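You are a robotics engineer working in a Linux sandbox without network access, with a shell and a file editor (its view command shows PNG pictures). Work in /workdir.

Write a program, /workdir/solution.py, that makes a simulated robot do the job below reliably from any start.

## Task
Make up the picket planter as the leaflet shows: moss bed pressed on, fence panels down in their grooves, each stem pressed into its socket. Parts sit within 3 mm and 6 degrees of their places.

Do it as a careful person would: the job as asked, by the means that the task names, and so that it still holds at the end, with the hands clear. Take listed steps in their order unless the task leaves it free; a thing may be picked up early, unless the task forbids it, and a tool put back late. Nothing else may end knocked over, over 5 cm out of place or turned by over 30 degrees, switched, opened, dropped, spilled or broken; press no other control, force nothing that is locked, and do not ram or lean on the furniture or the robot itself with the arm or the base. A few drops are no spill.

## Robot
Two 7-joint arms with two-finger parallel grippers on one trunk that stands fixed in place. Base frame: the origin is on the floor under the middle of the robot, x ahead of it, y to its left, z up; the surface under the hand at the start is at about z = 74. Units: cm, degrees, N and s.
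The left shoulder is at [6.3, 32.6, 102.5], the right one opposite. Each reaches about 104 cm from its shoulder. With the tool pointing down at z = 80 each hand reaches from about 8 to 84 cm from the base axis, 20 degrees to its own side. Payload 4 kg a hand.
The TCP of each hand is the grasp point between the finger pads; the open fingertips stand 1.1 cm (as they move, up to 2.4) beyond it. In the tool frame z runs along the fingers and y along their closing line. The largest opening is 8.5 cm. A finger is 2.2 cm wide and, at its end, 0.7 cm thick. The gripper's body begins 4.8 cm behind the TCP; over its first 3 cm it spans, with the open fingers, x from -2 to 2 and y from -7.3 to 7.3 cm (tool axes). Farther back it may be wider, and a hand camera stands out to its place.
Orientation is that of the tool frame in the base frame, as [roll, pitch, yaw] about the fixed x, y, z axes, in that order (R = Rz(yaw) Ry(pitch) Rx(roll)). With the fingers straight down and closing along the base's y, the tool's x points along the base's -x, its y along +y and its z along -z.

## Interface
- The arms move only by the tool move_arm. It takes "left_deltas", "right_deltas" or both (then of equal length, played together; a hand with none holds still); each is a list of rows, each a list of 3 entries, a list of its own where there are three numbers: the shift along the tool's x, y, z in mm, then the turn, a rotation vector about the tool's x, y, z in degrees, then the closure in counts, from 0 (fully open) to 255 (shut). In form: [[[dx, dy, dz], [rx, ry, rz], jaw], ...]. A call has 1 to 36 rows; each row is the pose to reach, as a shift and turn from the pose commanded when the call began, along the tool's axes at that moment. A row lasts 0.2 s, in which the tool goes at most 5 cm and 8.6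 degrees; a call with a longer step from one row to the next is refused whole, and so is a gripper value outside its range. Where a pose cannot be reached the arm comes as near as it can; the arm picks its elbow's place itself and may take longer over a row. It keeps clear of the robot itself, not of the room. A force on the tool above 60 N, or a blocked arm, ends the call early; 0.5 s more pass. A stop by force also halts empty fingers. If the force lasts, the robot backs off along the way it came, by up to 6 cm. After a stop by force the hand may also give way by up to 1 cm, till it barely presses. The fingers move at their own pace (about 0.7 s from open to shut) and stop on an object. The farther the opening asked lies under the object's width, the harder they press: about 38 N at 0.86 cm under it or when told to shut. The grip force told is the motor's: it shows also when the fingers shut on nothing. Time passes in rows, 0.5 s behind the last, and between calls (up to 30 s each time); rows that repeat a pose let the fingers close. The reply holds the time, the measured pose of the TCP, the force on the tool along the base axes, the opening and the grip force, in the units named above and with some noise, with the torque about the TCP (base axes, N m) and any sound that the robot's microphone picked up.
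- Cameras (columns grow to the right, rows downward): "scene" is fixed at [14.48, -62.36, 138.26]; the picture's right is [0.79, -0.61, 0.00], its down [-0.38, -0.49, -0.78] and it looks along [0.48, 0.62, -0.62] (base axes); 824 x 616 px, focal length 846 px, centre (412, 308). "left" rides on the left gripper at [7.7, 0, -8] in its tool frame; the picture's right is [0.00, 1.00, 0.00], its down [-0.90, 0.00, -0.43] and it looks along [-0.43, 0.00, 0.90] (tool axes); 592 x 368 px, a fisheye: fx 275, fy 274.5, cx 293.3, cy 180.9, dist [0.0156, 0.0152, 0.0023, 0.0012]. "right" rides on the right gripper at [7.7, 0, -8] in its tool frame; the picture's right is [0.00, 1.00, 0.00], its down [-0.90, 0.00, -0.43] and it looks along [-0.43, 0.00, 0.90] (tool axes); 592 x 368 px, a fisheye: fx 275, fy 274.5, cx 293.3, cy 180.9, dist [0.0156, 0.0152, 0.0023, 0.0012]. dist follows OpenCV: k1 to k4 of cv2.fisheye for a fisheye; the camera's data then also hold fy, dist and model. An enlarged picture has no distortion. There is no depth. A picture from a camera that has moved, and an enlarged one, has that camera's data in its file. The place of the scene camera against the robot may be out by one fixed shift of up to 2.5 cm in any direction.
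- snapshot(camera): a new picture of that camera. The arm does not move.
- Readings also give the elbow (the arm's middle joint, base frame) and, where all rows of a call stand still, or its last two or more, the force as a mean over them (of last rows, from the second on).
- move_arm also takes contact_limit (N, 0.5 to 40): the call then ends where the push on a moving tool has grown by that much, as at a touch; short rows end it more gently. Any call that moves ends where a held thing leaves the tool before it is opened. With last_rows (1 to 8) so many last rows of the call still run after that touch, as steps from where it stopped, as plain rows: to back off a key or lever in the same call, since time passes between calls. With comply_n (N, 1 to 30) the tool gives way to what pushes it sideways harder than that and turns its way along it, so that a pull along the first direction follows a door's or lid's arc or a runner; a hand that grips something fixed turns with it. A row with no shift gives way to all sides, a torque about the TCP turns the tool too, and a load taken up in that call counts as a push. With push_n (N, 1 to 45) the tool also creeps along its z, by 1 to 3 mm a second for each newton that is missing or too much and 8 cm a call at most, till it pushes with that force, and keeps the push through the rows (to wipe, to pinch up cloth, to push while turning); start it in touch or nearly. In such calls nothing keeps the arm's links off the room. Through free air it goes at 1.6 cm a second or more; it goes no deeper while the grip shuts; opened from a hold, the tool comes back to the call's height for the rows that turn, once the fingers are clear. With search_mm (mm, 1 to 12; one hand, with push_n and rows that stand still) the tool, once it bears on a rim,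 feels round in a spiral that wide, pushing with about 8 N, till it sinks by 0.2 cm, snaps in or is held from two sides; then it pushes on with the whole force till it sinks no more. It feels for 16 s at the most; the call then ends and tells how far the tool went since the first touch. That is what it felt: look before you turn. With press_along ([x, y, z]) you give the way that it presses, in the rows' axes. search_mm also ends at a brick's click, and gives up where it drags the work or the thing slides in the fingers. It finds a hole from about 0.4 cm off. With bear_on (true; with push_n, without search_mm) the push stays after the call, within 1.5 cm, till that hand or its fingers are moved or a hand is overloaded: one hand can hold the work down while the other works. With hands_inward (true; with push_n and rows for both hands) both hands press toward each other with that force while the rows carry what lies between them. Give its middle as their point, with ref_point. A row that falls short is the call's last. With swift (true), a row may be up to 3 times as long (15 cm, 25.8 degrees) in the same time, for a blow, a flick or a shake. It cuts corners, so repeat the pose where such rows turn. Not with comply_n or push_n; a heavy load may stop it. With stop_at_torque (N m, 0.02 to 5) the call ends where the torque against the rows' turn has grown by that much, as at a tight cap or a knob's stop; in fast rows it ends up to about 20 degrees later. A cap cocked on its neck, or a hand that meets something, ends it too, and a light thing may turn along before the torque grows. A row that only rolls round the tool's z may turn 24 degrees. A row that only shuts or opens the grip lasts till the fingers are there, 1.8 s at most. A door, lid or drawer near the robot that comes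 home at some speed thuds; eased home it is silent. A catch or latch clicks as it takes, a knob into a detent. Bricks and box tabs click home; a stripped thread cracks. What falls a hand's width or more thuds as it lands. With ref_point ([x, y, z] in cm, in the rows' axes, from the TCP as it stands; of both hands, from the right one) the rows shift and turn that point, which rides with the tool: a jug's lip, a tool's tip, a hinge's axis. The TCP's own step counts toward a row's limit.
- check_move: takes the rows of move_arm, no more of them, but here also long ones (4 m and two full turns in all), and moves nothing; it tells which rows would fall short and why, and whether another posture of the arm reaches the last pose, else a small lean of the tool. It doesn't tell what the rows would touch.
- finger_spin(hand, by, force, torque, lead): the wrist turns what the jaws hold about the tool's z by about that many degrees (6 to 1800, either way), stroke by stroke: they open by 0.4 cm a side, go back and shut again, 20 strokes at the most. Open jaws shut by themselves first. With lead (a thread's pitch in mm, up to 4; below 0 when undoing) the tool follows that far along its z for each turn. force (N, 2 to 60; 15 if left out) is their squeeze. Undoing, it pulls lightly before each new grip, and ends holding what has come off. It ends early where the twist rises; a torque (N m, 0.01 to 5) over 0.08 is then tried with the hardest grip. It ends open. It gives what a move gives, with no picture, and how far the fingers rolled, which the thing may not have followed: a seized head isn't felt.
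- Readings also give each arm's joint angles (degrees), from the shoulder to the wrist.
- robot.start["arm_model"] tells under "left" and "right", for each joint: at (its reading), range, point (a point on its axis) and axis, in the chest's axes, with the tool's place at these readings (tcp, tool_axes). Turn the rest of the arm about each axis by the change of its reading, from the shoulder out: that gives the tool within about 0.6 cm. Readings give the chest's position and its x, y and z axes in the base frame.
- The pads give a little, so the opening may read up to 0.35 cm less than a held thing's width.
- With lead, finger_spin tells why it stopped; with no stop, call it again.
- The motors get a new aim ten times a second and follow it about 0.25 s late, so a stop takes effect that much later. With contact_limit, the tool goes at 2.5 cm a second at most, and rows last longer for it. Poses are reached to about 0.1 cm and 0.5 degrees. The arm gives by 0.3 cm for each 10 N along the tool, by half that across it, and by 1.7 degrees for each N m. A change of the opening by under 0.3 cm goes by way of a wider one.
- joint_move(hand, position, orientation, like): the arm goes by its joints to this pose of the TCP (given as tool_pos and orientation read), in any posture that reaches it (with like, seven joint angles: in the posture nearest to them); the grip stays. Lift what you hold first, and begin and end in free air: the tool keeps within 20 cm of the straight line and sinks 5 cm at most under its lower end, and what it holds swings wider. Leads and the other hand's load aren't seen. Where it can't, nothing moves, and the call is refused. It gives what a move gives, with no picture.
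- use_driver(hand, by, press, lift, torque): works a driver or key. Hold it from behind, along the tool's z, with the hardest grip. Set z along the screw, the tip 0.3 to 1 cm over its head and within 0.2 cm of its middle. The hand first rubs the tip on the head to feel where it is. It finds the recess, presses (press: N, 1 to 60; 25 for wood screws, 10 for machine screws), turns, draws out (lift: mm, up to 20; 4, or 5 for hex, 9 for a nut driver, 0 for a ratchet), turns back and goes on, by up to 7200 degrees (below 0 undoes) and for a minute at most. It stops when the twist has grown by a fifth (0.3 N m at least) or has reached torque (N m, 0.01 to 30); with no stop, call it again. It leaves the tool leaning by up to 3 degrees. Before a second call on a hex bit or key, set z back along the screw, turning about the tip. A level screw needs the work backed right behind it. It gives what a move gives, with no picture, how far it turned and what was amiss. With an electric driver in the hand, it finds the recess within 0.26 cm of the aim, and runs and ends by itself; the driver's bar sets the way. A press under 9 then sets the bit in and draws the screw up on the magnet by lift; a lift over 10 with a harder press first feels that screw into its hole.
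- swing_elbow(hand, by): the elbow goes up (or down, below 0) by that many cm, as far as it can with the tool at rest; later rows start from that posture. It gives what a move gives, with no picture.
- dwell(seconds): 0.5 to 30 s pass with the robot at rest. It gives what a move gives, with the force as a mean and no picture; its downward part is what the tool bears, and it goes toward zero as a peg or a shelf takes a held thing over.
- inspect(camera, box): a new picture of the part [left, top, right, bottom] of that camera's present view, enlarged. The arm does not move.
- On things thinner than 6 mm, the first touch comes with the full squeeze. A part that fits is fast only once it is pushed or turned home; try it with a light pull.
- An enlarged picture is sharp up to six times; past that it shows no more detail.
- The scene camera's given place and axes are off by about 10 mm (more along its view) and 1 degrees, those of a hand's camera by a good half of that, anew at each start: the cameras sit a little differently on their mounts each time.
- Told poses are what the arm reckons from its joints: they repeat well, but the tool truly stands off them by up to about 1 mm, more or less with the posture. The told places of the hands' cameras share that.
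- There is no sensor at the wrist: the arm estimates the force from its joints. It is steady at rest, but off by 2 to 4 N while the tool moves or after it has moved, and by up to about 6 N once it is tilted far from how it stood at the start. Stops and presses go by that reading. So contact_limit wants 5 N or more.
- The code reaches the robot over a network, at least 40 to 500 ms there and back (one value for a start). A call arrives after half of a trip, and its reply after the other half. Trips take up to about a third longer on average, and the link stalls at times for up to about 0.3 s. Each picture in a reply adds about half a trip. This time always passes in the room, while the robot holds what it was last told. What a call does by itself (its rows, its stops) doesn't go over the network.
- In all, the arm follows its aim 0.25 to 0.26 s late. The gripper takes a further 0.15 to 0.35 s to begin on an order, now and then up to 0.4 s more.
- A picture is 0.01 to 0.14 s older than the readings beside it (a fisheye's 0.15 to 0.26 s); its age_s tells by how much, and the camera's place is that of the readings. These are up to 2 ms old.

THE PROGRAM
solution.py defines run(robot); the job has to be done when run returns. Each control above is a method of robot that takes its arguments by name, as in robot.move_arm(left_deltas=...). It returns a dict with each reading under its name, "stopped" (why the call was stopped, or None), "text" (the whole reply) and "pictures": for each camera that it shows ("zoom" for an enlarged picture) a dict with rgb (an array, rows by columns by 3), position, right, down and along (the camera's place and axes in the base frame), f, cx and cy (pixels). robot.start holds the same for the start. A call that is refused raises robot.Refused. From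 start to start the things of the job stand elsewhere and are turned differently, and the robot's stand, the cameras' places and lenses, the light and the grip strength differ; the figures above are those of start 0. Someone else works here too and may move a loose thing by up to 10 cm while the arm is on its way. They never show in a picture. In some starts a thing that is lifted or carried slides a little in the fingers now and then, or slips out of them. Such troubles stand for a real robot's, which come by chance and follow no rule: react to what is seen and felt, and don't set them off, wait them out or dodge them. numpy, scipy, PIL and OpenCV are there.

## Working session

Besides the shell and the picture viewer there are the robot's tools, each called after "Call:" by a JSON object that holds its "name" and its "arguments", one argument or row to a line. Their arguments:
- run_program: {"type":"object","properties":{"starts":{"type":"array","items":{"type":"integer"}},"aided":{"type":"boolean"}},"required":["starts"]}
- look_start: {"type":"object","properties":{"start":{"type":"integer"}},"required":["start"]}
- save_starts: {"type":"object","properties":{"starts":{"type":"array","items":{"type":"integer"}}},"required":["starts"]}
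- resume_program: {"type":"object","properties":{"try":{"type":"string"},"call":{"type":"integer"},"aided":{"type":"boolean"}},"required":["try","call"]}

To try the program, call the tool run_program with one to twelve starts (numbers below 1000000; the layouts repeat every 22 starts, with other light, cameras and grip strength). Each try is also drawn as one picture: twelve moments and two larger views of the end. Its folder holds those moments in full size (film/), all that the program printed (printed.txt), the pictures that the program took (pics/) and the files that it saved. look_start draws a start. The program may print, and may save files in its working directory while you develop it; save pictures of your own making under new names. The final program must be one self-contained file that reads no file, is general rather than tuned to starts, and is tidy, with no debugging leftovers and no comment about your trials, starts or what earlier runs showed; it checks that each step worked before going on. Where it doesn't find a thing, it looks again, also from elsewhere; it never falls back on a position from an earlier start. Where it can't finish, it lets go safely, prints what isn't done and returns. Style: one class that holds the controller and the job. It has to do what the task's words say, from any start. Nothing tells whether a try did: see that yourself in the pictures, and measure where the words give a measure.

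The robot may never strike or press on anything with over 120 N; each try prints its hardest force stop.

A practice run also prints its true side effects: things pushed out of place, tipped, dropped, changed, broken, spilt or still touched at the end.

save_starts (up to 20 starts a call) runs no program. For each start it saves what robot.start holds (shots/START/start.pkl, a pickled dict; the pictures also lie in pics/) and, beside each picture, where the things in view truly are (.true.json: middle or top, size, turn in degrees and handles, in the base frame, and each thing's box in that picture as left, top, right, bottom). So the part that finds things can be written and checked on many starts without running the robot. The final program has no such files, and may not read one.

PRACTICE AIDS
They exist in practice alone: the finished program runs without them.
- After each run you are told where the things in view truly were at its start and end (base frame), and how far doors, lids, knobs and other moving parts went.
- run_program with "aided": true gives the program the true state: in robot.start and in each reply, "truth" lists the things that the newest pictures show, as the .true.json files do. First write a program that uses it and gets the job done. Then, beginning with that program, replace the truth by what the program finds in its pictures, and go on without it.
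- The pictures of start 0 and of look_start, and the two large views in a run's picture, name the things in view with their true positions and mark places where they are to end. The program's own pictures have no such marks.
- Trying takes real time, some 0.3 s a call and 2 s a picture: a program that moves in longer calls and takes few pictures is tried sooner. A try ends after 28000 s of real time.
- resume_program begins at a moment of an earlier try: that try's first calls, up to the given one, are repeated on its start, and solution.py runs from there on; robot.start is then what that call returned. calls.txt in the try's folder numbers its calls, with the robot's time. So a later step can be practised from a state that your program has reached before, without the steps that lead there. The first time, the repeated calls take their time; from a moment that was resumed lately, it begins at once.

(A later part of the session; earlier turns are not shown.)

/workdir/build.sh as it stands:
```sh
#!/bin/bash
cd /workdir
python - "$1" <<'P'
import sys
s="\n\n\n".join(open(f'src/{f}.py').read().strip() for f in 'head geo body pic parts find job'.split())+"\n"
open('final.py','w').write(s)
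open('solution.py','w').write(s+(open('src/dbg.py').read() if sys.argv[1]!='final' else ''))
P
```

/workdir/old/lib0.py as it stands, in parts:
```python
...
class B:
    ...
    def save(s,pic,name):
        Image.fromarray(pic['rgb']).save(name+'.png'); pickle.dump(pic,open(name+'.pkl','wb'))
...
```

```bash
cd /workdir; cat dev.py; cat ed.py; cat src/geo.py src/pic.py src/find.py
```

```text
import pickle,time,glob,os,json,sys
for _f in ('head','geo','body','pic','parts','find','job'):
    exec(compile(open(f'/workdir/src/{_f}.py').read(),f'/workdir/src/{_f}.py','exec'))
from PIL import Image
np.set_printoptions(precision=2,suppress=True,linewidth=190)
def view(run,n):
    if not run.startswith('runs'): run=sorted(glob.glob(f'runs/*{run}'))[-1]
    v=SimpleNamespace(**pickle.load(open(f'{run}/views/{n:03d}.pkl','rb'))); v.rgb=cv2.imdecode(v.rgb,1).astype(np.float32); v.colours={}; return v
def job_at(v):
    s=v.state; j=PlanterJob.__new__(PlanterJob)
    j.things=[SimpleNamespace(**{"lost":False,**t},model=KIT[t['kind']]) for t in s['things']]
    j.base=j.things[0] if j.things else SimpleNamespace(**s['base'],model=KIT[BASE]) if s['base'] else None
    j.chance=np.random.default_rng(0); j.setbacks=0; j.leaflet=s.get("leaflet"); j.readings=s["readings"]; j.held=dict.fromkeys(SIDE)
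    for k in('board','ground','fixtures','mount','shoulder'): setattr(j,k,s[k])
    for t in j.things:
        if t.grip is not None: t.grip=Grip(**{'feel':0,**(t.grip if isinstance(t.grip,dict) else vars(t.grip))})
        if t.in_hand is not None: j.held[min(SIDE,key=lambda h:apart(j.tool(h)@t.in_hand,t.pose)[0])]=t
    return j
def u8(a,s=1):
    a=np.clip(a,0,255).astype(np.uint8)
    if a.ndim==2: a=np.dstack([a]*3)
    return cv2.resize(a,None,fx=s,fy=s,interpolation=cv2.INTER_AREA if s<1 else cv2.INTER_CUBIC) if s!=1 else a.copy()
def out(ims,c=3,n='v/a.png'):
    H=max(i.shape[0] for i in ims);W=max(i.shape[1] for i in ims);o=np.zeros((H*((len(ims)+c-1)//c),W*min(c,len(ims)),3),np.uint8)
    for k,i in enumerate(ims): o[k//c*H:k//c*H+i.shape[0],k%c*W:k%c*W+i.shape[1]]=u8(i)
    Image.fromarray(o).save(n)
def truth(n):
    T={}
    for m in range(n%22,26,22):
      for c in ('scene','left','right'):
        for t in json.load(open(f'shots/{m}/pics/000_{c}.true.json'))['things']: T[(t['name'],tuple(t['centre']))]=t
    return list(T.values())
def draw(view,body,pose,reach=.1,cue=None,covers=np.zeros((0,4,4)),s=1,im=None):
    if im is None: im=u8(view.rgb,s)
    m=match_edges(view,body,pose,reach,cue,covers)
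    if m:
        e=misfit(view,m,pose)
        for u,ee,w in zip(pixels(view,carry(pose,m.points)),e,m.weight):
            cv2.circle(im,tuple(int(round(16*((k+.5)*s-.5))) for k in u),14,(0,0,255) if abs(ee)<max(1.2,.05*m.per_cm) and w>.3 else (255,0,0),-1,cv2.LINE_AA,4)
    return im
def overlay(v,j,things,s=1):
    im=u8(v.rgb,s)
    for t in things: draw(v,t.model.body,inv(v.camera)@t.pose,covers=j.covers(v,t),s=s,im=im)
    return im
def sub(f,a,b,n=1):
    f=f'/workdir/src/{f}.py'; s=open(f).read(); assert s.count(a)>=1,(f,a); assert n==0 or s.count(a)==n,(f,a,s.count(a)); open(f,'w').write(s.replace(a,b))
def meth(name,new,f='job'):
    """replace a method/function by name"""
    import re
    f=f'/workdir/src/{f}.py'; s=open(f).read()
    m=re.search(r'^( *)def '+name+r'\(.*?(?=^\1(?:def |# ---)|^\S(?<![)\]])|\Z)',s[:],re.S|re.M) if False else None
    L=s.split('\n'); i=next(k for k,l in enumerate(L) if l.lstrip().startswith(f'def {name}(') and len(l)-len(l.lstrip()) in(0,4) and (f.endswith('job.py') and l.startswith('    ') or not f.endswith('job.py') and not l.startswith(' ')))
    ind=len(L[i])-len(L[i].lstrip()); k=i+1
    while k<len(L) and (not L[k].strip() or len(L[k])-len(L[k].lstrip())>ind): k+=1
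    while not L[k-1].strip(): k-=1
    L[i:k]=new.strip('\n').split('\n') if new.strip() else []
    open(f,'w').write('\n'.join(L))
# ---------------------------------------------------------------- geometry

X, Y, Z = np.eye(3)


def unit(v):
    return v / (norm(v, axis=-1, keepdims=True) + 1e-12)


def turn_of(pose):
    """Rotation vector of a pose."""
    return Rotation.from_matrix(pose[..., :3, :3]).as_rotvec(degrees=True)


def sin(degrees):
    return np.sin(np.radians(degrees))


def cos(degrees):
    return np.cos(np.radians(degrees))


def frame(place=(0, 0, 0), axes=np.eye(3)):
    pose = np.eye(4)
    pose[:3, :3], pose[:3, 3] = axes, place
    return pose


def shift(x=0.0, y=0.0, z=0.0):
    return frame((x, y, z))


def turn(x=0.0, y=0.0, z=0.0):
    return frame(axes=cv2.Rodrigues(np.radians([x, y, z], dtype=float))[0])


def nudge(six):
    return shift(*six[:3]) @ turn(*six[3:])


def nudges(sixes):
    poses = np.tile(np.eye(4), (len(sixes), 1, 1))
    poses[:, :3, :3], poses[:, :3, 3] = Rotation.from_rotvec(sixes[:, 3:], degrees=True).as_matrix(), sixes[:, :3]
    return poses


def six_of(pose):
    return np.r_[pose[:3, 3], turn_of(pose)]


def nudge_about(point, six):
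    return shift(*point) @ nudge(six) @ shift(*-point)


def towards(place, z, x):
    """Pose at a place with the given z axis and its x axis as near to x as can be."""
    z = unit(np.asarray(z, float))
    y = unit(np.cross(z, x))
    return frame(place, np.c_[np.cross(y, z), y, z])


def carry(pose, points):
    return np.asarray(points, float) @ pose[:3, :3].T + pose[:3, 3]


def apart(a, b):
    """Distance and angle between two poses."""
    return norm(a[:3, 3] - b[:3, 3]), norm(turn_of(inv(a) @ b))


def between(poses, step=4.0):
    """Poses along straight lines through the given ones, a row of move_arm apart, without the first."""
    path = []
    for a, b in zip(poses, poses[1:]):
        distance, angle = apart(a, b)
        count = int(max(distance / step, angle / 8)) + 1
        path += [a @ nudge(six_of(inv(a) @ b) * k / count) for k in range(1, count + 1)]


def block(x, y, z):
    """A cuboid given by its spans, as the matrix that maps the cube from -1 to 1 onto it."""
    spans = np.array([x, y, z], float)
    return frame(spans.mean(1), np.diag(abs(spans[:, 1] - spans[:, 0]) / 2))


def about(half):
    return -half, half


def corners(blocks):
    cube = np.array(list(product((-1, 1), (-1, 1), (-1, 1), (1,))))
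    return (cube @ np.swapaxes(blocks, -1, -2))[..., :3].reshape(-1, 3)


def grown(blocks, margin):
    sizes = norm(blocks[:, :3, :3], axis=1)
    return blocks * np.c_[1 + margin / sizes, np.ones(len(blocks))][:, None]


def gaps(moving, fixed, enough=2.5):
    """For each set of moving blocks, how far it is at least from all fixed blocks, up to enough."""
    def separation(axes, a, b):
        reach = abs(axes @ a[..., :3, :3]).sum(-1) + abs(axes @ b[..., :3, :3]).sum(-1)
        return (abs(axes @ (a - b)[..., :3, 3:])[..., 0] - reach).max(-1)

    def sides(blocks):
        return unit(np.swapaxes(blocks[..., :3, :3], -1, -2))

    result = np.full(len(moving), enough)
    which, i, k = np.nonzero(separation(sides(fixed), moving[:, :, None], fixed) < enough)
    a, b = moving[which, i], fixed[k]
    across = unit(np.cross(sides(a)[:, :, None], sides(b)[:, None])).reshape(-1, 9, 3)
    np.minimum.at(result, which, separation(np.concatenate([sides(a), sides(b), across], 1), a, b))
    return result


def screened(points, eye, blocks):
    """Which points have one of the blocks between them and the eye."""
    inverse = inv(blocks)[:, :3]
    start = inverse[..., :3] @ (points + 0.25 * unit(eye - points)).T + inverse[..., 3:]
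    rate = (inverse @ np.r_[eye, 1])[..., None] - start + 1e-9
    a, b = (-1 - start) / rate, (1 - start) / rate
    return (np.minimum(a, b).max(1).clip(0) < np.maximum(a, b).min(1).clip(None, 1)).any(0)


def ring(radius, z, centre=(0, 0), sides=20):
    a = np.arange(sides) * 2 * np.pi / sides
    return np.c_[centre[0] + radius * np.cos(a), centre[1] + radius * np.sin(a), np.full(sides, z)]


def lathe(profile, centre=(0, 0), sides=20):
    return np.vstack([ring(radius, z, centre, sides) for radius, z in profile])


def slab(half_x, half_y, height, radius, bevel):
    """Corner points of a cuboid with rounded upright edges."""
    profile = [(radius - bevel, 0), (radius, bevel), (radius, height - bevel), (radius - bevel, height)]
    return np.vstack([lathe(profile, centre, 12) for centre in product(about(half_x - radius), about(half_y - radius))])


def shape(solids, step, marks=()):
    """Edge samples of a body made of convex solids and of outlines drawn on its faces."""
    edges, planes = [], []
    for owner, points in enumerate(solids):
        hull = ConvexHull(points)
        normals = hull.equations[:, :3]
        planes.append(np.unique(hull.equations.round(5), axis=0))
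        for i, k in product(range(len(normals)), range(3)):
            j = hull.neighbors[i, k]
            if j > i and normals[i] @ normals[j] < 0.9999:
                edges.append((*points[np.delete(hull.simplices[i], k)], normals[i], normals[j], owner))
    for outline, normal in marks:
        for a, b in zip(outline, np.roll(outline, 1, axis=0)):
            out = normal + 0.01 * unit(np.cross(normal, b - a))
            edges.append((a, b, out, out, -1))
    rows = []
    for a, b, n1, n2, owner in edges:
        count = max(1, round(norm(b - a) / step))
        rows += [(a + (b - a) * (k + 0.5) / count, unit(b - a), n1, n2, owner) for k in range(count)]
    columns = zip(("points", "tangent", "n1", "n2", "owner"), map(np.array, zip(*rows)))
    return SimpleNamespace(**dict(columns), planes=planes)


def outline_seen(body, eye):
    """Numbers of the body's edge samples that show from the eye."""
    sight = unit(eye - body.points)
    a, b = (body.n1 * sight).sum(1), (body.n2 * sight).sum(1)
    pick = np.flatnonzero((a * b < 0) | ((body.owner < 0) & (a > 0.2)))
    for owner, faces in enumerate(body.planes):
        depth = body.points[pick] @ faces[:, :3].T + faces[:, 3] - 0.02
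        rate = (eye - body.points[pick]) @ faces[:, :3].T + 1e-9
        enter = np.where(rate < 0, -depth / rate, 0).max(1).clip(0)
        leave = np.where(rate > 0, -depth / rate, 1).min(1).clip(None, 1)
        pick = pick[(enter >= leave) | np.isin(body.owner[pick], (owner, -1))]
    return pick


# ---------------------------------------------------------------- pictures

def pixels(view, points):
    """Pixel places of points given in the camera's frame."""
    x, y, z = np.moveaxis(points, -1, 0)
    if view.dist is None:
        scale = 1 / np.maximum(z, 1e-3)
    else:
        radius = np.hypot(x, y) + 1e-9
        angle = np.arctan2(radius, z).clip(0, 1.6)
        scale = angle * np.polyval(np.r_[view.dist[::-1], 1].astype(angle.dtype), angle ** 2) / radius
    return np.stack([view.f * x * scale + view.cx, view.fy * y * scale + view.cy], -1)


def sample(image, uv, border=cv2.BORDER_REPLICATE):
    uv = uv.astype(np.float32)
    return cv2.remap(image, uv[..., 0], uv[..., 1], cv2.INTER_LINEAR, borderMode=border)


def as_view(picture, **more):
    return SimpleNamespace(rgb=picture["rgb"].astype(np.float32), f=picture["f"], fy=picture.get("fy", picture["f"]),
                           cx=picture["cx"], cy=picture["cy"], dist=picture.get("dist"), colours={}, **more)


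def match_edges(view, body, pose, reach, cue, covers):
    """Pair a body's visible edges with edges in the picture, up to reach (cm) away.

    pose is the body's in the camera's frame, and so are the blocks that may cover it. cue turns colours
    into a value that is high on the body; without it any change of colour counts.
    """
    pick = outline_seen(body, inv(pose)[:3, 3])
    pick = pick[~screened(carry(pose, body.points[pick]), np.zeros(3), covers)]
    points = body.points[pick]
    uv = pixels(view, carry(pose, points))
    along = pixels(view, carry(pose, points + 0.01 * body.tangent[pick])) - uv
    outward = pixels(view, carry(pose, points + 0.01 * (body.n1 + body.n2)[pick])) - uv
    per_cm = view.f / norm(carry(pose, points), axis=1)
    keep = ((uv > 4) & (uv < np.array(view.rgb.shape[1::-1]) - 5)).all(1) & (norm(along, axis=1) > 0.003 * per_cm)
    if keep.sum() < 6:
        return None
    along = unit(along[keep])
    normal = along[:, ::-1] * [1, -1]
    normal *= np.where((normal * outward[keep]).sum(1) < 0, -1, 1)[:, None]
    uv, span = uv[keep], max(3.0, reach * np.median(per_cm[keep]))
    offsets = np.arange(-int(2 * span) - 4, int(2 * span) + 5) / 2
    grid = uv[:, None] + offsets[:, None] * normal[:, None]
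    profile = np.mean([sample(view.rgb, grid + k * along[:, None]) for k in (-1.5, -0.5, 0.5, 1.5)], 0)
    if cue:
        slope = -ndimage.gaussian_filter1d(cue(profile), 2, axis=1, order=1)
    else:
        slope = norm(ndimage.gaussian_filter1d(profile, 2, axis=1, order=1), axis=2)
    peaks = (slope[:, 1:-1] >= slope[:, :-2]) & (slope[:, 1:-1] > slope[:, 2:]) & (abs(offsets[1:-1]) <= span)
    score = np.where(peaks, slope[:, 1:-1] * np.exp(-(offsets[1:-1] / span) ** 2), 0)
    best, rows = score.argmax(1) + 1, np.arange(len(uv))
    low, top, high = (slope[rows, best + k] for k in (-1, 0, 1))
    found = offsets[best] + 0.25 * (low - high) / np.minimum(low - 2 * top + high, -1e-6)
    weight = np.where(score.max(1) > 0, np.clip(top / 3 - 0.25, 0, 1), 0)
    return SimpleNamespace(points=points[keep], normal=normal, weight=weight, span=span, per_cm=np.median(per_cm[keep]),
                           target=(normal * uv).sum(1) + np.where(weight > 0, found, 0))


def misfit(view, pairs, pose):
    return (pixels(view, carry(pose, pairs.points)) * pairs.normal).sum(1) - pairs.target


def fit(sights, start, spread, reaches):
    """Adjust parameters till the bodies' edges lie on those in the pictures.

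    A sight is (view, body, place, cue, covers); place(parameters) is the body's pose in the camera's
    frame. spread is how far each parameter may be from start. Gives the parameters and, for each
    sight, the share of its edges that agree (nan where none can be seen).
    """
    start, spread = np.asarray(start, float), np.asarray(spread, float)
    now, shares = start.copy(), np.full(len(sights), np.nan)
    for reach in reaches:
        used = [(k, view, place, match_edges(view, body, place(now), reach, cue, covers))
                for k, (view, body, place, cue, covers) in enumerate(sights)]
        used = [entry for entry in used if entry[3]]
        if not used:
            break

        def errors(values):
            return np.concatenate([misfit(view, pairs, place(values)) for _, view, place, pairs in used])

        error = errors(now)
        slopes = np.array([(errors(now + 1e-3 * row) - error) / 1e-3 for row in np.diag(spread)]).T
        trust = np.concatenate([pairs.weight for *_, pairs in used])
        width = np.concatenate([np.full(len(pairs.weight), pairs.span) for *_, pairs in used])
        step = np.zeros(len(now))
        for narrow in (1, 0.5, 0.5, 0.25, 0.25, 0.15, 0.15, 0.15):
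            weight = trust / (1 + ((error + slopes @ step) / np.maximum(narrow * width, 0.7)) ** 2) ** 2
            normal = slopes.T @ (weight[:, None] * slopes) + 4 * np.eye(len(now))
            step = np.linalg.solve(normal, -slopes.T @ (weight * error) - 4 * (now - start) / spread)
        now = now + step * spread
        shares[:] = np.nan
        for k, view, place, pairs in used:
            near = abs(misfit(view, pairs, place(now))) < max(1.2, 0.05 * pairs.per_cm)
            shares[k] = np.mean(near & (pairs.weight > 0.3))
    return now, shares


# ---------------------------------------------------------------- searching

def tint_of(rgb):
    """The colour cast of a picture, from its palest parts."""
    pixels = rgb[rgb.max(-1) < 250]
    palest = pixels[pixels.min(1) >= np.percentile(pixels.min(1), 85)]
    return np.median(palest / palest.mean(1, keepdims=True), 0)


def colour_map(view, colour):
    """How much each pixel has of one of the kit's colours, from 0 to 1."""
    if colour not in view.colours:
        r, g, b = np.moveaxis(view.rgb / view.tint, -1, 0)
        top = np.maximum(r, g) + 8
        value, low, high = {"green": ((g - np.maximum(r, b)) / top, 0.03, 0.15),
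                            "red": ((r - 2 * g + b) / top, 0.22, 0.42),
                            "yellow": (np.minimum(2 * g - r - b, 4 * (r - g) + 0.7 * top) / top, 0.2, 0.36),
                            "wood": (np.minimum(r - b, 4 * (r - g)) / top, 0.12, 0.3),
                            "dark": (1 - top / np.median(top), 0.4, 0.7),
                            "pale": ((np.minimum(g, b) + 4) / top, 0.62, 0.82)}[colour]
        view.colours[colour] = ((value - low) / (high - low)).clip(0, 1).astype(np.float32)
    return view.colours[colour]


def silhouette(view, blocks):
    """Mask of the pixels in which the blocks show."""
    mask = np.zeros(view.rgb.shape[:2], np.float32)
    for solid in blocks:
        points = corners(inv(view.camera) @ solid)
        points = np.linspace(points[:, None], points, 7).reshape(-1, 3)
        points = points[unit(points)[:, 2] > 0.2]
        if len(points) > 2:
            cv2.fillConvexPoly(mask, cv2.convexHull(pixels(view, points).round().astype(np.int32)), 1)
    return mask


def uncovered(view, blocks=()):
    """Mask of the pixels that show neither the hand, nor one of the blocks, nor the lens's dark corners."""
    rows, columns = np.indices(view.rgb.shape[:2])
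    lit = (np.hypot(rows - view.cy, columns - view.cx) < 1.08 * view.f) | (view.dist is None)
    return cv2.erode(lit * (1 - silhouette(view, [*view.fingers, *blocks])), np.ones((3, 3)))


def backing(views, masks, model):
    """A function that tells, for poses of a part, how much of it shows in its colours, less how much in others.

    A flat part counts for more where it faces the camera.
    """
    flat = np.ptp(corners(model.blocks)[:, 1]) < 1
    paint = [(points[np.linspace(0, len(points) - 1, 120 // len(model.paint)).astype(int)].astype(np.float32),
              [(colour_map(view, colour) - 0.3) * mask for view, mask in zip(views, masks)])
             for colour, points in model.paint.items()]

    def merits(poses):
        total = 0
        for number, view in enumerate(views):
            seen = (inv(view.camera) @ poses).astype(np.float32)
            facing = abs(unit(seen[:, :3, 3]) * seen[:, :3, 1] @ np.ones(3))
            for points, votes in paint:
                uv = pixels(view, points @ np.swapaxes(seen[:, :3, :3], 1, 2) + seen[:, None, :3, 3])
                total = total + (1 + 0.6 * flat * (facing - 1)) * sample(votes[number], uv, cv2.BORDER_CONSTANT).mean(1)
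        return total / len(views) / len(paint)

    return merits


def evolve(merits, poses, spread, chance):
    """Improve the best of many poses by chance steps that get ever smaller: the winner and its merit."""
    values = merits(poses)
    for scale, count in zip(np.geomspace(1, 0.08, 20), np.geomspace(min(len(poses), 200), 15, 20).astype(int)):
        steps = scale * np.array(spread) * chance.standard_normal((count, 12, 6)) * (np.arange(12) > 0)[:, None]
        broods = poses[np.argsort(-values)[:count], None] @ nudges(steps.reshape(-1, 6)).reshape(count, 12, 4, 4)
        values = merits(broods.reshape(-1, 4, 4)).reshape(count, 12)
        poses, values = broods[range(count), values.argmax(1)], values.max(1)
    return poses[values.argmax()], values.max()


def plan_layers(views, centre, half_size, cell, hidden=()):
    """Ground plans: layer(colour, height) tells how the views agree on that colour at that height."""
    counts = (np.array(half_size) / cell).astype(int)
    grid = np.stack(np.meshgrid(*[np.arange(-n, n + 1) for n in counts], [0], indexing="ij"), -1)[:, :, 0] * cell
    grid = grid + (centre[0], centre[1], 0)
    masks = [uncovered(view, hidden) for view in views]
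    floors = [carry(inv(view.camera), grid).astype(np.float32) for view in views]

    @cache
    def layer(colour, height):
        votes = voters = 0
        for view, mask, floor in zip(views, masks, floors):
            uv = pixels(view, floor + np.float32(height * view.camera[2, :3]))
            seen = sample(mask, uv, cv2.BORDER_CONSTANT)
            votes, voters = votes + seen * sample(colour_map(view, colour), uv), voters + seen
        return votes / (voters + 0.08 * len(views))

    return SimpleNamespace(layer=layer, grid=grid, cell=cell)


def scan(plans, paint, poses, allowed=1):
    """Slide a thing's coloured points, in each of the poses, over the ground plans: the best score and its pose."""
    @cache
    def narrow(colour, level, widest):
        window = np.ones((int(widest / plans.cell) | 1,) * 2)
        return cv2.morphologyEx(plans.layer(colour, 0.8 * level), cv2.MORPH_TOPHAT, window)

    best = 0.0, None
    for pose in poses:
        score = 0
        for colour, points in paint.items():
            points = carry(pose, points)
            widest = round(min(cv2.minAreaRect(points[:, :2].astype(np.float32))[1]) + 3)
            levels = np.round(points[:, 2] / 0.8)
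            cells = np.round(points[:, :2] / plans.cell).astype(int)
            rim = int(np.ceil(0.5 / plans.cell))
            half = abs(cells).max(0) + 3 * rim
            for level in np.unique(levels):
                inside = np.zeros(2 * half + 1, np.float32)
                inside[tuple((cells[levels == level] + half).T)] = 1
                inside = cv2.morphologyEx(inside, cv2.MORPH_CLOSE, np.ones((rim | 1, rim | 1)))
                near, far = (cv2.dilate(inside, np.ones((2 * size + 1,) * 2)) for size in (rim // 2, 3 * rim))
                kernel = (inside / inside.sum() - (far - near) / (far - near).sum()) * np.mean(levels == level)
                score = score + cv2.filter2D(narrow(colour, level, widest), -1, kernel) / len(paint)
        spot = np.unravel_index((score * allowed).argmax(), score.shape)
        if score[spot] > best[0]:
            best = score[spot], shift(*plans.grid[spot]) @ pose
    return best


def find_leaflet(views, base):
    """The pose of the leaflet's page: the leaning plane on which the views agree about its drawings."""
    def ink(view, blur):
        grey = np.log(view.rgb.mean(-1) + 20)
        detail = cv2.GaussianBlur(grey, (0, 0), 2 * blur) - cv2.GaussianBlur(grey, (0, 0), 5 * blur)
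        coloured = cv2.morphologyEx(1 - colour_map(view, "pale"), cv2.MORPH_OPEN, np.ones((11, 11)))
        return np.tanh(8 * detail) * cv2.erode(uncovered(view) * (coloured < 0.5), np.ones((15, 15)))

    def on_page(foot, images):
        page = carry(foot @ turn(y=LEAFLET_LEAN), np.dstack([0 * up, across, up]))
        return np.array([sample(image, pixels(view, carry(inv(view.camera), page)), cv2.BORDER_CONSTANT)
                         for view, image in zip(views, images)])

    def agreement(foot):
        seen = on_page(foot, inks)
        return np.sum(seen.sum(0) ** 2) - np.sum(seen ** 2)

    best = base @ shift(30, 0, -BOARD)
    for blur, slides, swings in ((1.2, range(-10, 11), range(-24, 25, 3)), (0.7, np.linspace(-1, 1, 7), range(-3, 4))):
        inks = [ink(view, blur) for view in views]
        across, up = np.meshgrid(np.arange(-40, 40, 0.6 * blur), np.arange(0.5, 24, 0.6 * blur))
        best = max((best @ shift(x) @ turn(z=angle) for x, angle in product(slides, swings)), key=agreement)
    dark = on_page(best, [np.maximum(-image, 0) for image in inks]).sum(0)[abs(up[:, 0] - 5.2) < 1.7].sum(0)
    plan_view = across[0, np.convolve(np.sqrt(dark), np.ones(29), "same").argmax()]
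    return best @ turn(y=LEAFLET_LEAN) @ shift(y=plan_view + 13.2)
```

```bash
cd /workdir; python3 -c "
from PIL import Image, ImageDraw
names=[328,330,334,385,387,393,395,398,417,420,425,476,478,491,542,544,557,608,610,624,672,674,687,735]
out=Image.new('RGB',(6*270,4*240))
for i,n in enumerate(names):
    im=Image.open(f'runs/023_start97/pics/{n}_zoom.png').convert('RGB'); im.thumbnail((270,240)); ImageDraw.Draw(im).text((3,3),str(n),fill=(255,255,0))
    out.paste(im,(i%6*270,i//6*240))
out.save('v/a.png')
"; sed -n '300,460p' runs/023_start97/calls.txt | awk '{printf "%s:%s:%s ", $1,$2,substr($4,1,4)}'
```

```text
300:735.1:join 301:736.3:move 302:736.5:snap 303:739.8:join 304:740.9:move 305:741.2:snap 306:745.5:join 307:746.6:move 308:746.8:snap 309:749.5:join 310:750.7:move 311:750.9:snap 312:753.1:join 313:754.2:move 314:754.4:snap 315:757.4:join 316:758.5:move 317:760.6:move 318:764.4:join 319:765.6:move 320:765.8:snap 321:768.4:join 322:769.5:move 323:769.8:snap 324:773.8:join 325:774.9:move 326:775.2:snap 327:778.2:join 328:779.3:move 329:779.5:snap 330:781.7:join 331:782.9:move 332:783.1:snap 333:786.5:join 334:787.6:move 335:792.0:move 336:792.2:insp 337:795.0:move 338:795.2:insp 339:801.8:move 340:802.0:insp 341:804.2:move 342:804.4:insp 343:808.0:move 344:808.2:insp 345:810.7:move 346:810.9:insp 347:814.9:move 348:817.5:move 349:817.7:insp 350:822.1:move 351:824.5:move 352:826.6:move 353:828.8:move 354:834.4:move 355:836.8:move 356:841.2:move 357:841.5:insp 358:841.8:insp 359:844.4:move 360:847.9:move 361:850.2:move 362:855.3:move 363:857.2:move 364:861.4:move 365:865.8:move 366:870.2:move 367:870.4:insp 368:873.1:move 369:873.4:insp 370:878.0:move 371:880.6:move 372:886.2:move 373:887.7:move 374:888.0:insp 375:892.4:move 376:894.6:move 377:896.7:move 378:899.3:move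 379:903.4:move 380:909.0:move 381:910.5:move 382:911.6:join 383:912.7:move 384:914.1:join 385:915.2:move 386:918.0:move 387:920.6:join 388:921.8:move 389:922.0:snap 390:925.2:join 391:926.3:move 392:926.5:snap 393:930.9:join 394:932.0:move 395:932.3:snap 396:935.0:join 397:936.1:move 398:936.3:snap 399:938.5:join 400:939.6:move 401:939.9:snap 402:942.8:join 403:944.0:move 404:946.3:move 405:950.1:join 406:951.2:move 407:951.5:snap 408:954.1:join 409:955.2:move 410:955.4:snap 411:959.4:join 412:960.5:move 413:960.8:snap 414:963.7:join 415:964.8:move 416:965.1:snap 417:967.2:join 418:968.4:move 419:968.6:snap 420:972.0:join 421:973.1:move 422:977.2:move 423:977.4:insp 424:980.2:move 425:980.4:insp 426:987.2:move 427:987.4:insp 428:989.8:move 429:990.0:insp 430:993.5:move 431:993.7:insp 432:996.7:move 433:997.1:insp 434:1001.9:move 435:1004.5:move 436:1010.1:move 437:1011.6:move 438:1011.9:insp 439:1016.3:move 440:1018.3:move 441:1020.2:move 442:1022.1:move 443:1026.3:move 444:1031.9:move 445:1033.4:move 446:1034.4:join 447:1035.5:move 448:1036.7:join 449:1037.8:move 450:1040.2:move 451:1043.9:join 452:1045.0:move 453:1045.3:snap 454:1049.2:join 455:1050.4:move 456:1050.6:snap 457:1054.5:join 458:1055.7:move 459:1055.9:snap 460:1058.7:join 
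```

View /workdir/v/a.png

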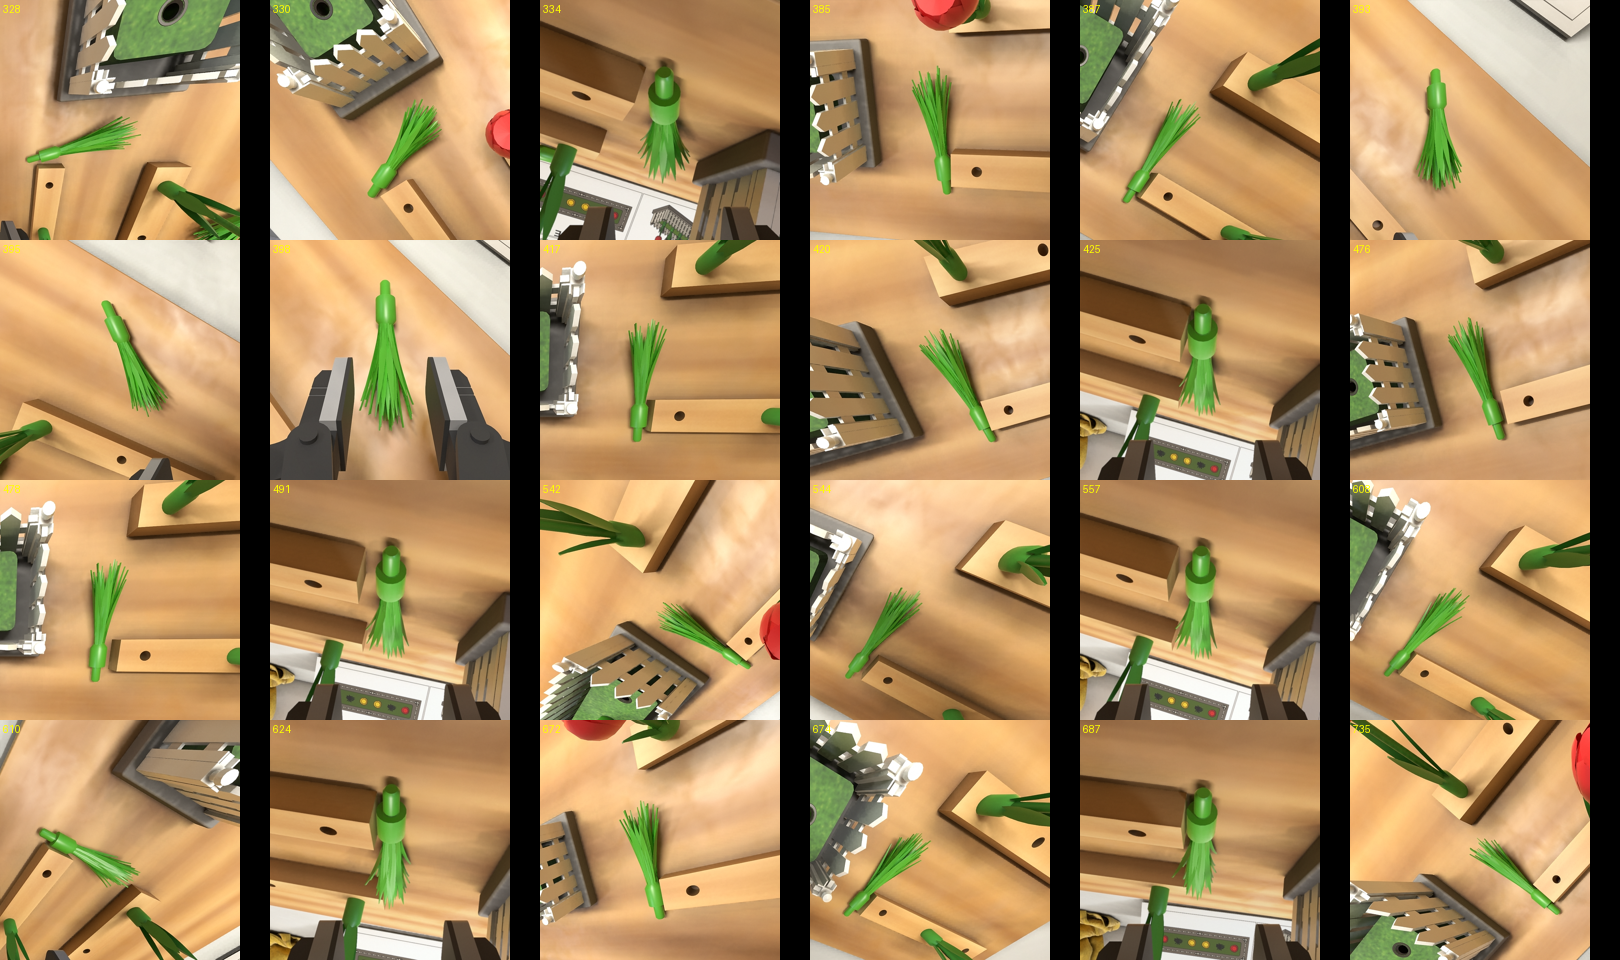

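```bash
cd /workdir; ./build.sh; md5sum final.py old/final_v1.py
```

```text
82db48575dc86c3f14fe8a1acad4d82b  final.py
82db48575dc86c3f14fe8a1acad4d82b  old/final_v1.py
```

Call:
{"name": "run_program", "arguments": {
  "starts": [97,102],
  "aided": true
}}

```text
start 97: the program ran to its end; ended at 1040 s after 407 calls; force stops 0; side effects: none; picture: runs/024_start97/film.png
truly, at the start (base frame, cm): long fence panel middle [58.0, 30.5, 78.1], turned 0.0 degrees; long fence panel middle [58.0, 26.3, 78.1], turned 0.0 degrees; long fence panel middle [58.0, 22.1, 78.1], turned 0.0 degrees; long fence panel middle [58.0, 17.9, 78.1], turned 0.0 degrees; short fence panel middle [58.0, 13.7, 78.1], turned 0.0 degrees; short fence panel middle [58.0, 9.5, 78.1], turned 0.0 degrees; moss bed middle [73.2, -1.7, 76.9], turned -77.0 degrees; red tulip middle [63.0, -34.5, 81.7], turned -90.0 degrees; grass tuft middle [54.7, -30.3, 76.3], turned 109.0 degrees; yellow tulip middle [63.0, -41.0, 82.3], turned -90.0 degrees; yellow tulip middle [52.5, -47.5, 82.3], turned -90.0 degrees; grass tuft middle [71.2, -38.3, 76.3], turned -40.0 degrees; red tulip middle [52.5, -41.0, 81.7], turned -90.0 degrees; planter base middle [57.0, -10.0, 79.0], turned -90.0 degrees; planter kit board middle [61.0, -10.0, 75.4], turned -90.0 degrees
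truly, at the end (base frame, cm): long fence panel middle [53.4, -17.6, 79.7], turned -90.0 degrees; long fence panel middle [53.4, -2.4, 79.7], turned -90.0 degrees; long fence panel middle [60.7, -17.6, 79.7], turned -90.0 degrees; long fence panel middle [60.6, -2.4, 79.7], turned -90.0 degrees; short fence panel middle [57.1, -25.2, 79.7], turned 1.0 degrees; short fence panel middle [56.9, 5.2, 79.7], turned 1.0 degrees; moss bed middle [57.0, -10.0, 78.5], turned -90.0 degrees; red tulip middle [57.1, -21.7, 85.1], turned -90.0 degrees; grass tuft middle [57.0, -2.9, 83.8], turned 0.0 degrees; yellow tulip middle [57.0, -12.3, 85.7], turned -91.0 degrees; yellow tulip middle [57.0, -7.6, 85.7], turned -90.0 degrees; grass tuft middle [57.0, -17.0, 83.8], turned -179.0 degrees; red tulip middle [57.0, 1.8, 85.1], turned -90.0 degrees
The planter is made up.

start 102: the program ran to its end; ended at 1132 s after 408 calls; force stops 0; side effects: none; picture: runs/024_start102/film.png
truly, at the start (base frame, cm): long fence panel middle [63.0, 35.5, 78.1], turned 0.0 degrees; long fence panel middle [63.0, 31.3, 78.1], turned 0.0 degrees; long fence panel middle [63.0, 27.1, 78.1], turned 0.0 degrees; long fence panel middle [63.0, 22.9, 78.1], turned 0.0 degrees; short fence panel middle [63.0, 18.7, 78.1], turned 0.0 degrees; short fence panel middle [63.0, 14.5, 78.1], turned 0.0 degrees; moss bed middle [73.5, -5.0, 76.9], turned -90.0 degrees; red tulip middle [68.0, -29.5, 81.7], turned -90.0 degrees; grass tuft middle [87.1, -18.8, 75.1], turned 119.0 degrees; yellow tulip middle [68.0, -36.0, 82.3], turned -90.0 degrees; yellow tulip middle [57.5, -42.5, 82.3], turned -90.0 degrees; grass tuft middle [53.1, -6.1, 76.3], turned -157.0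 degrees; red tulip middle [57.5, -36.0, 81.7], turned -90.0 degrees; planter base middle [62.0, -5.0, 79.0], turned -90.0 degrees; planter kit board middle [66.0, -5.0, 75.4], turned -90.0 degrees
truly, at the end (base frame, cm): long fence panel middle [58.4, -12.6, 79.7], turned -90.0 degrees; long fence panel middle [58.5, 2.7, 79.7], turned 90.0 degrees; long fence panel middle [65.6, -12.5, 79.7], turned -90.0 degrees; long fence panel middle [65.6, 2.7, 79.7], turned 90.0 degrees; short fence panel middle [62.1, -20.2, 79.7], turned 0.0 degrees; short fence panel middle [62.0, 10.2, 79.7], turned 0.0 degrees; moss bed middle [62.0, -5.0, 78.5], turned -90.0 degrees; red tulip middle [62.1, -16.7, 85.1], turned -89.0 degrees; grass tuft middle [62.0, 2.1, 83.9], turned -73.0 degrees; yellow tulip middle [62.0, -7.3, 85.7], turned -92.0 degrees; yellow tulip middle [62.0, -2.6, 85.7], turned -90.0 degrees; grass tuft middle [62.0, -12.0, 83.8], turned -180.0 degrees; red tulip middle [62.0, 6.8, 85.1], turned -101.0 degrees
The planter is made up.
```

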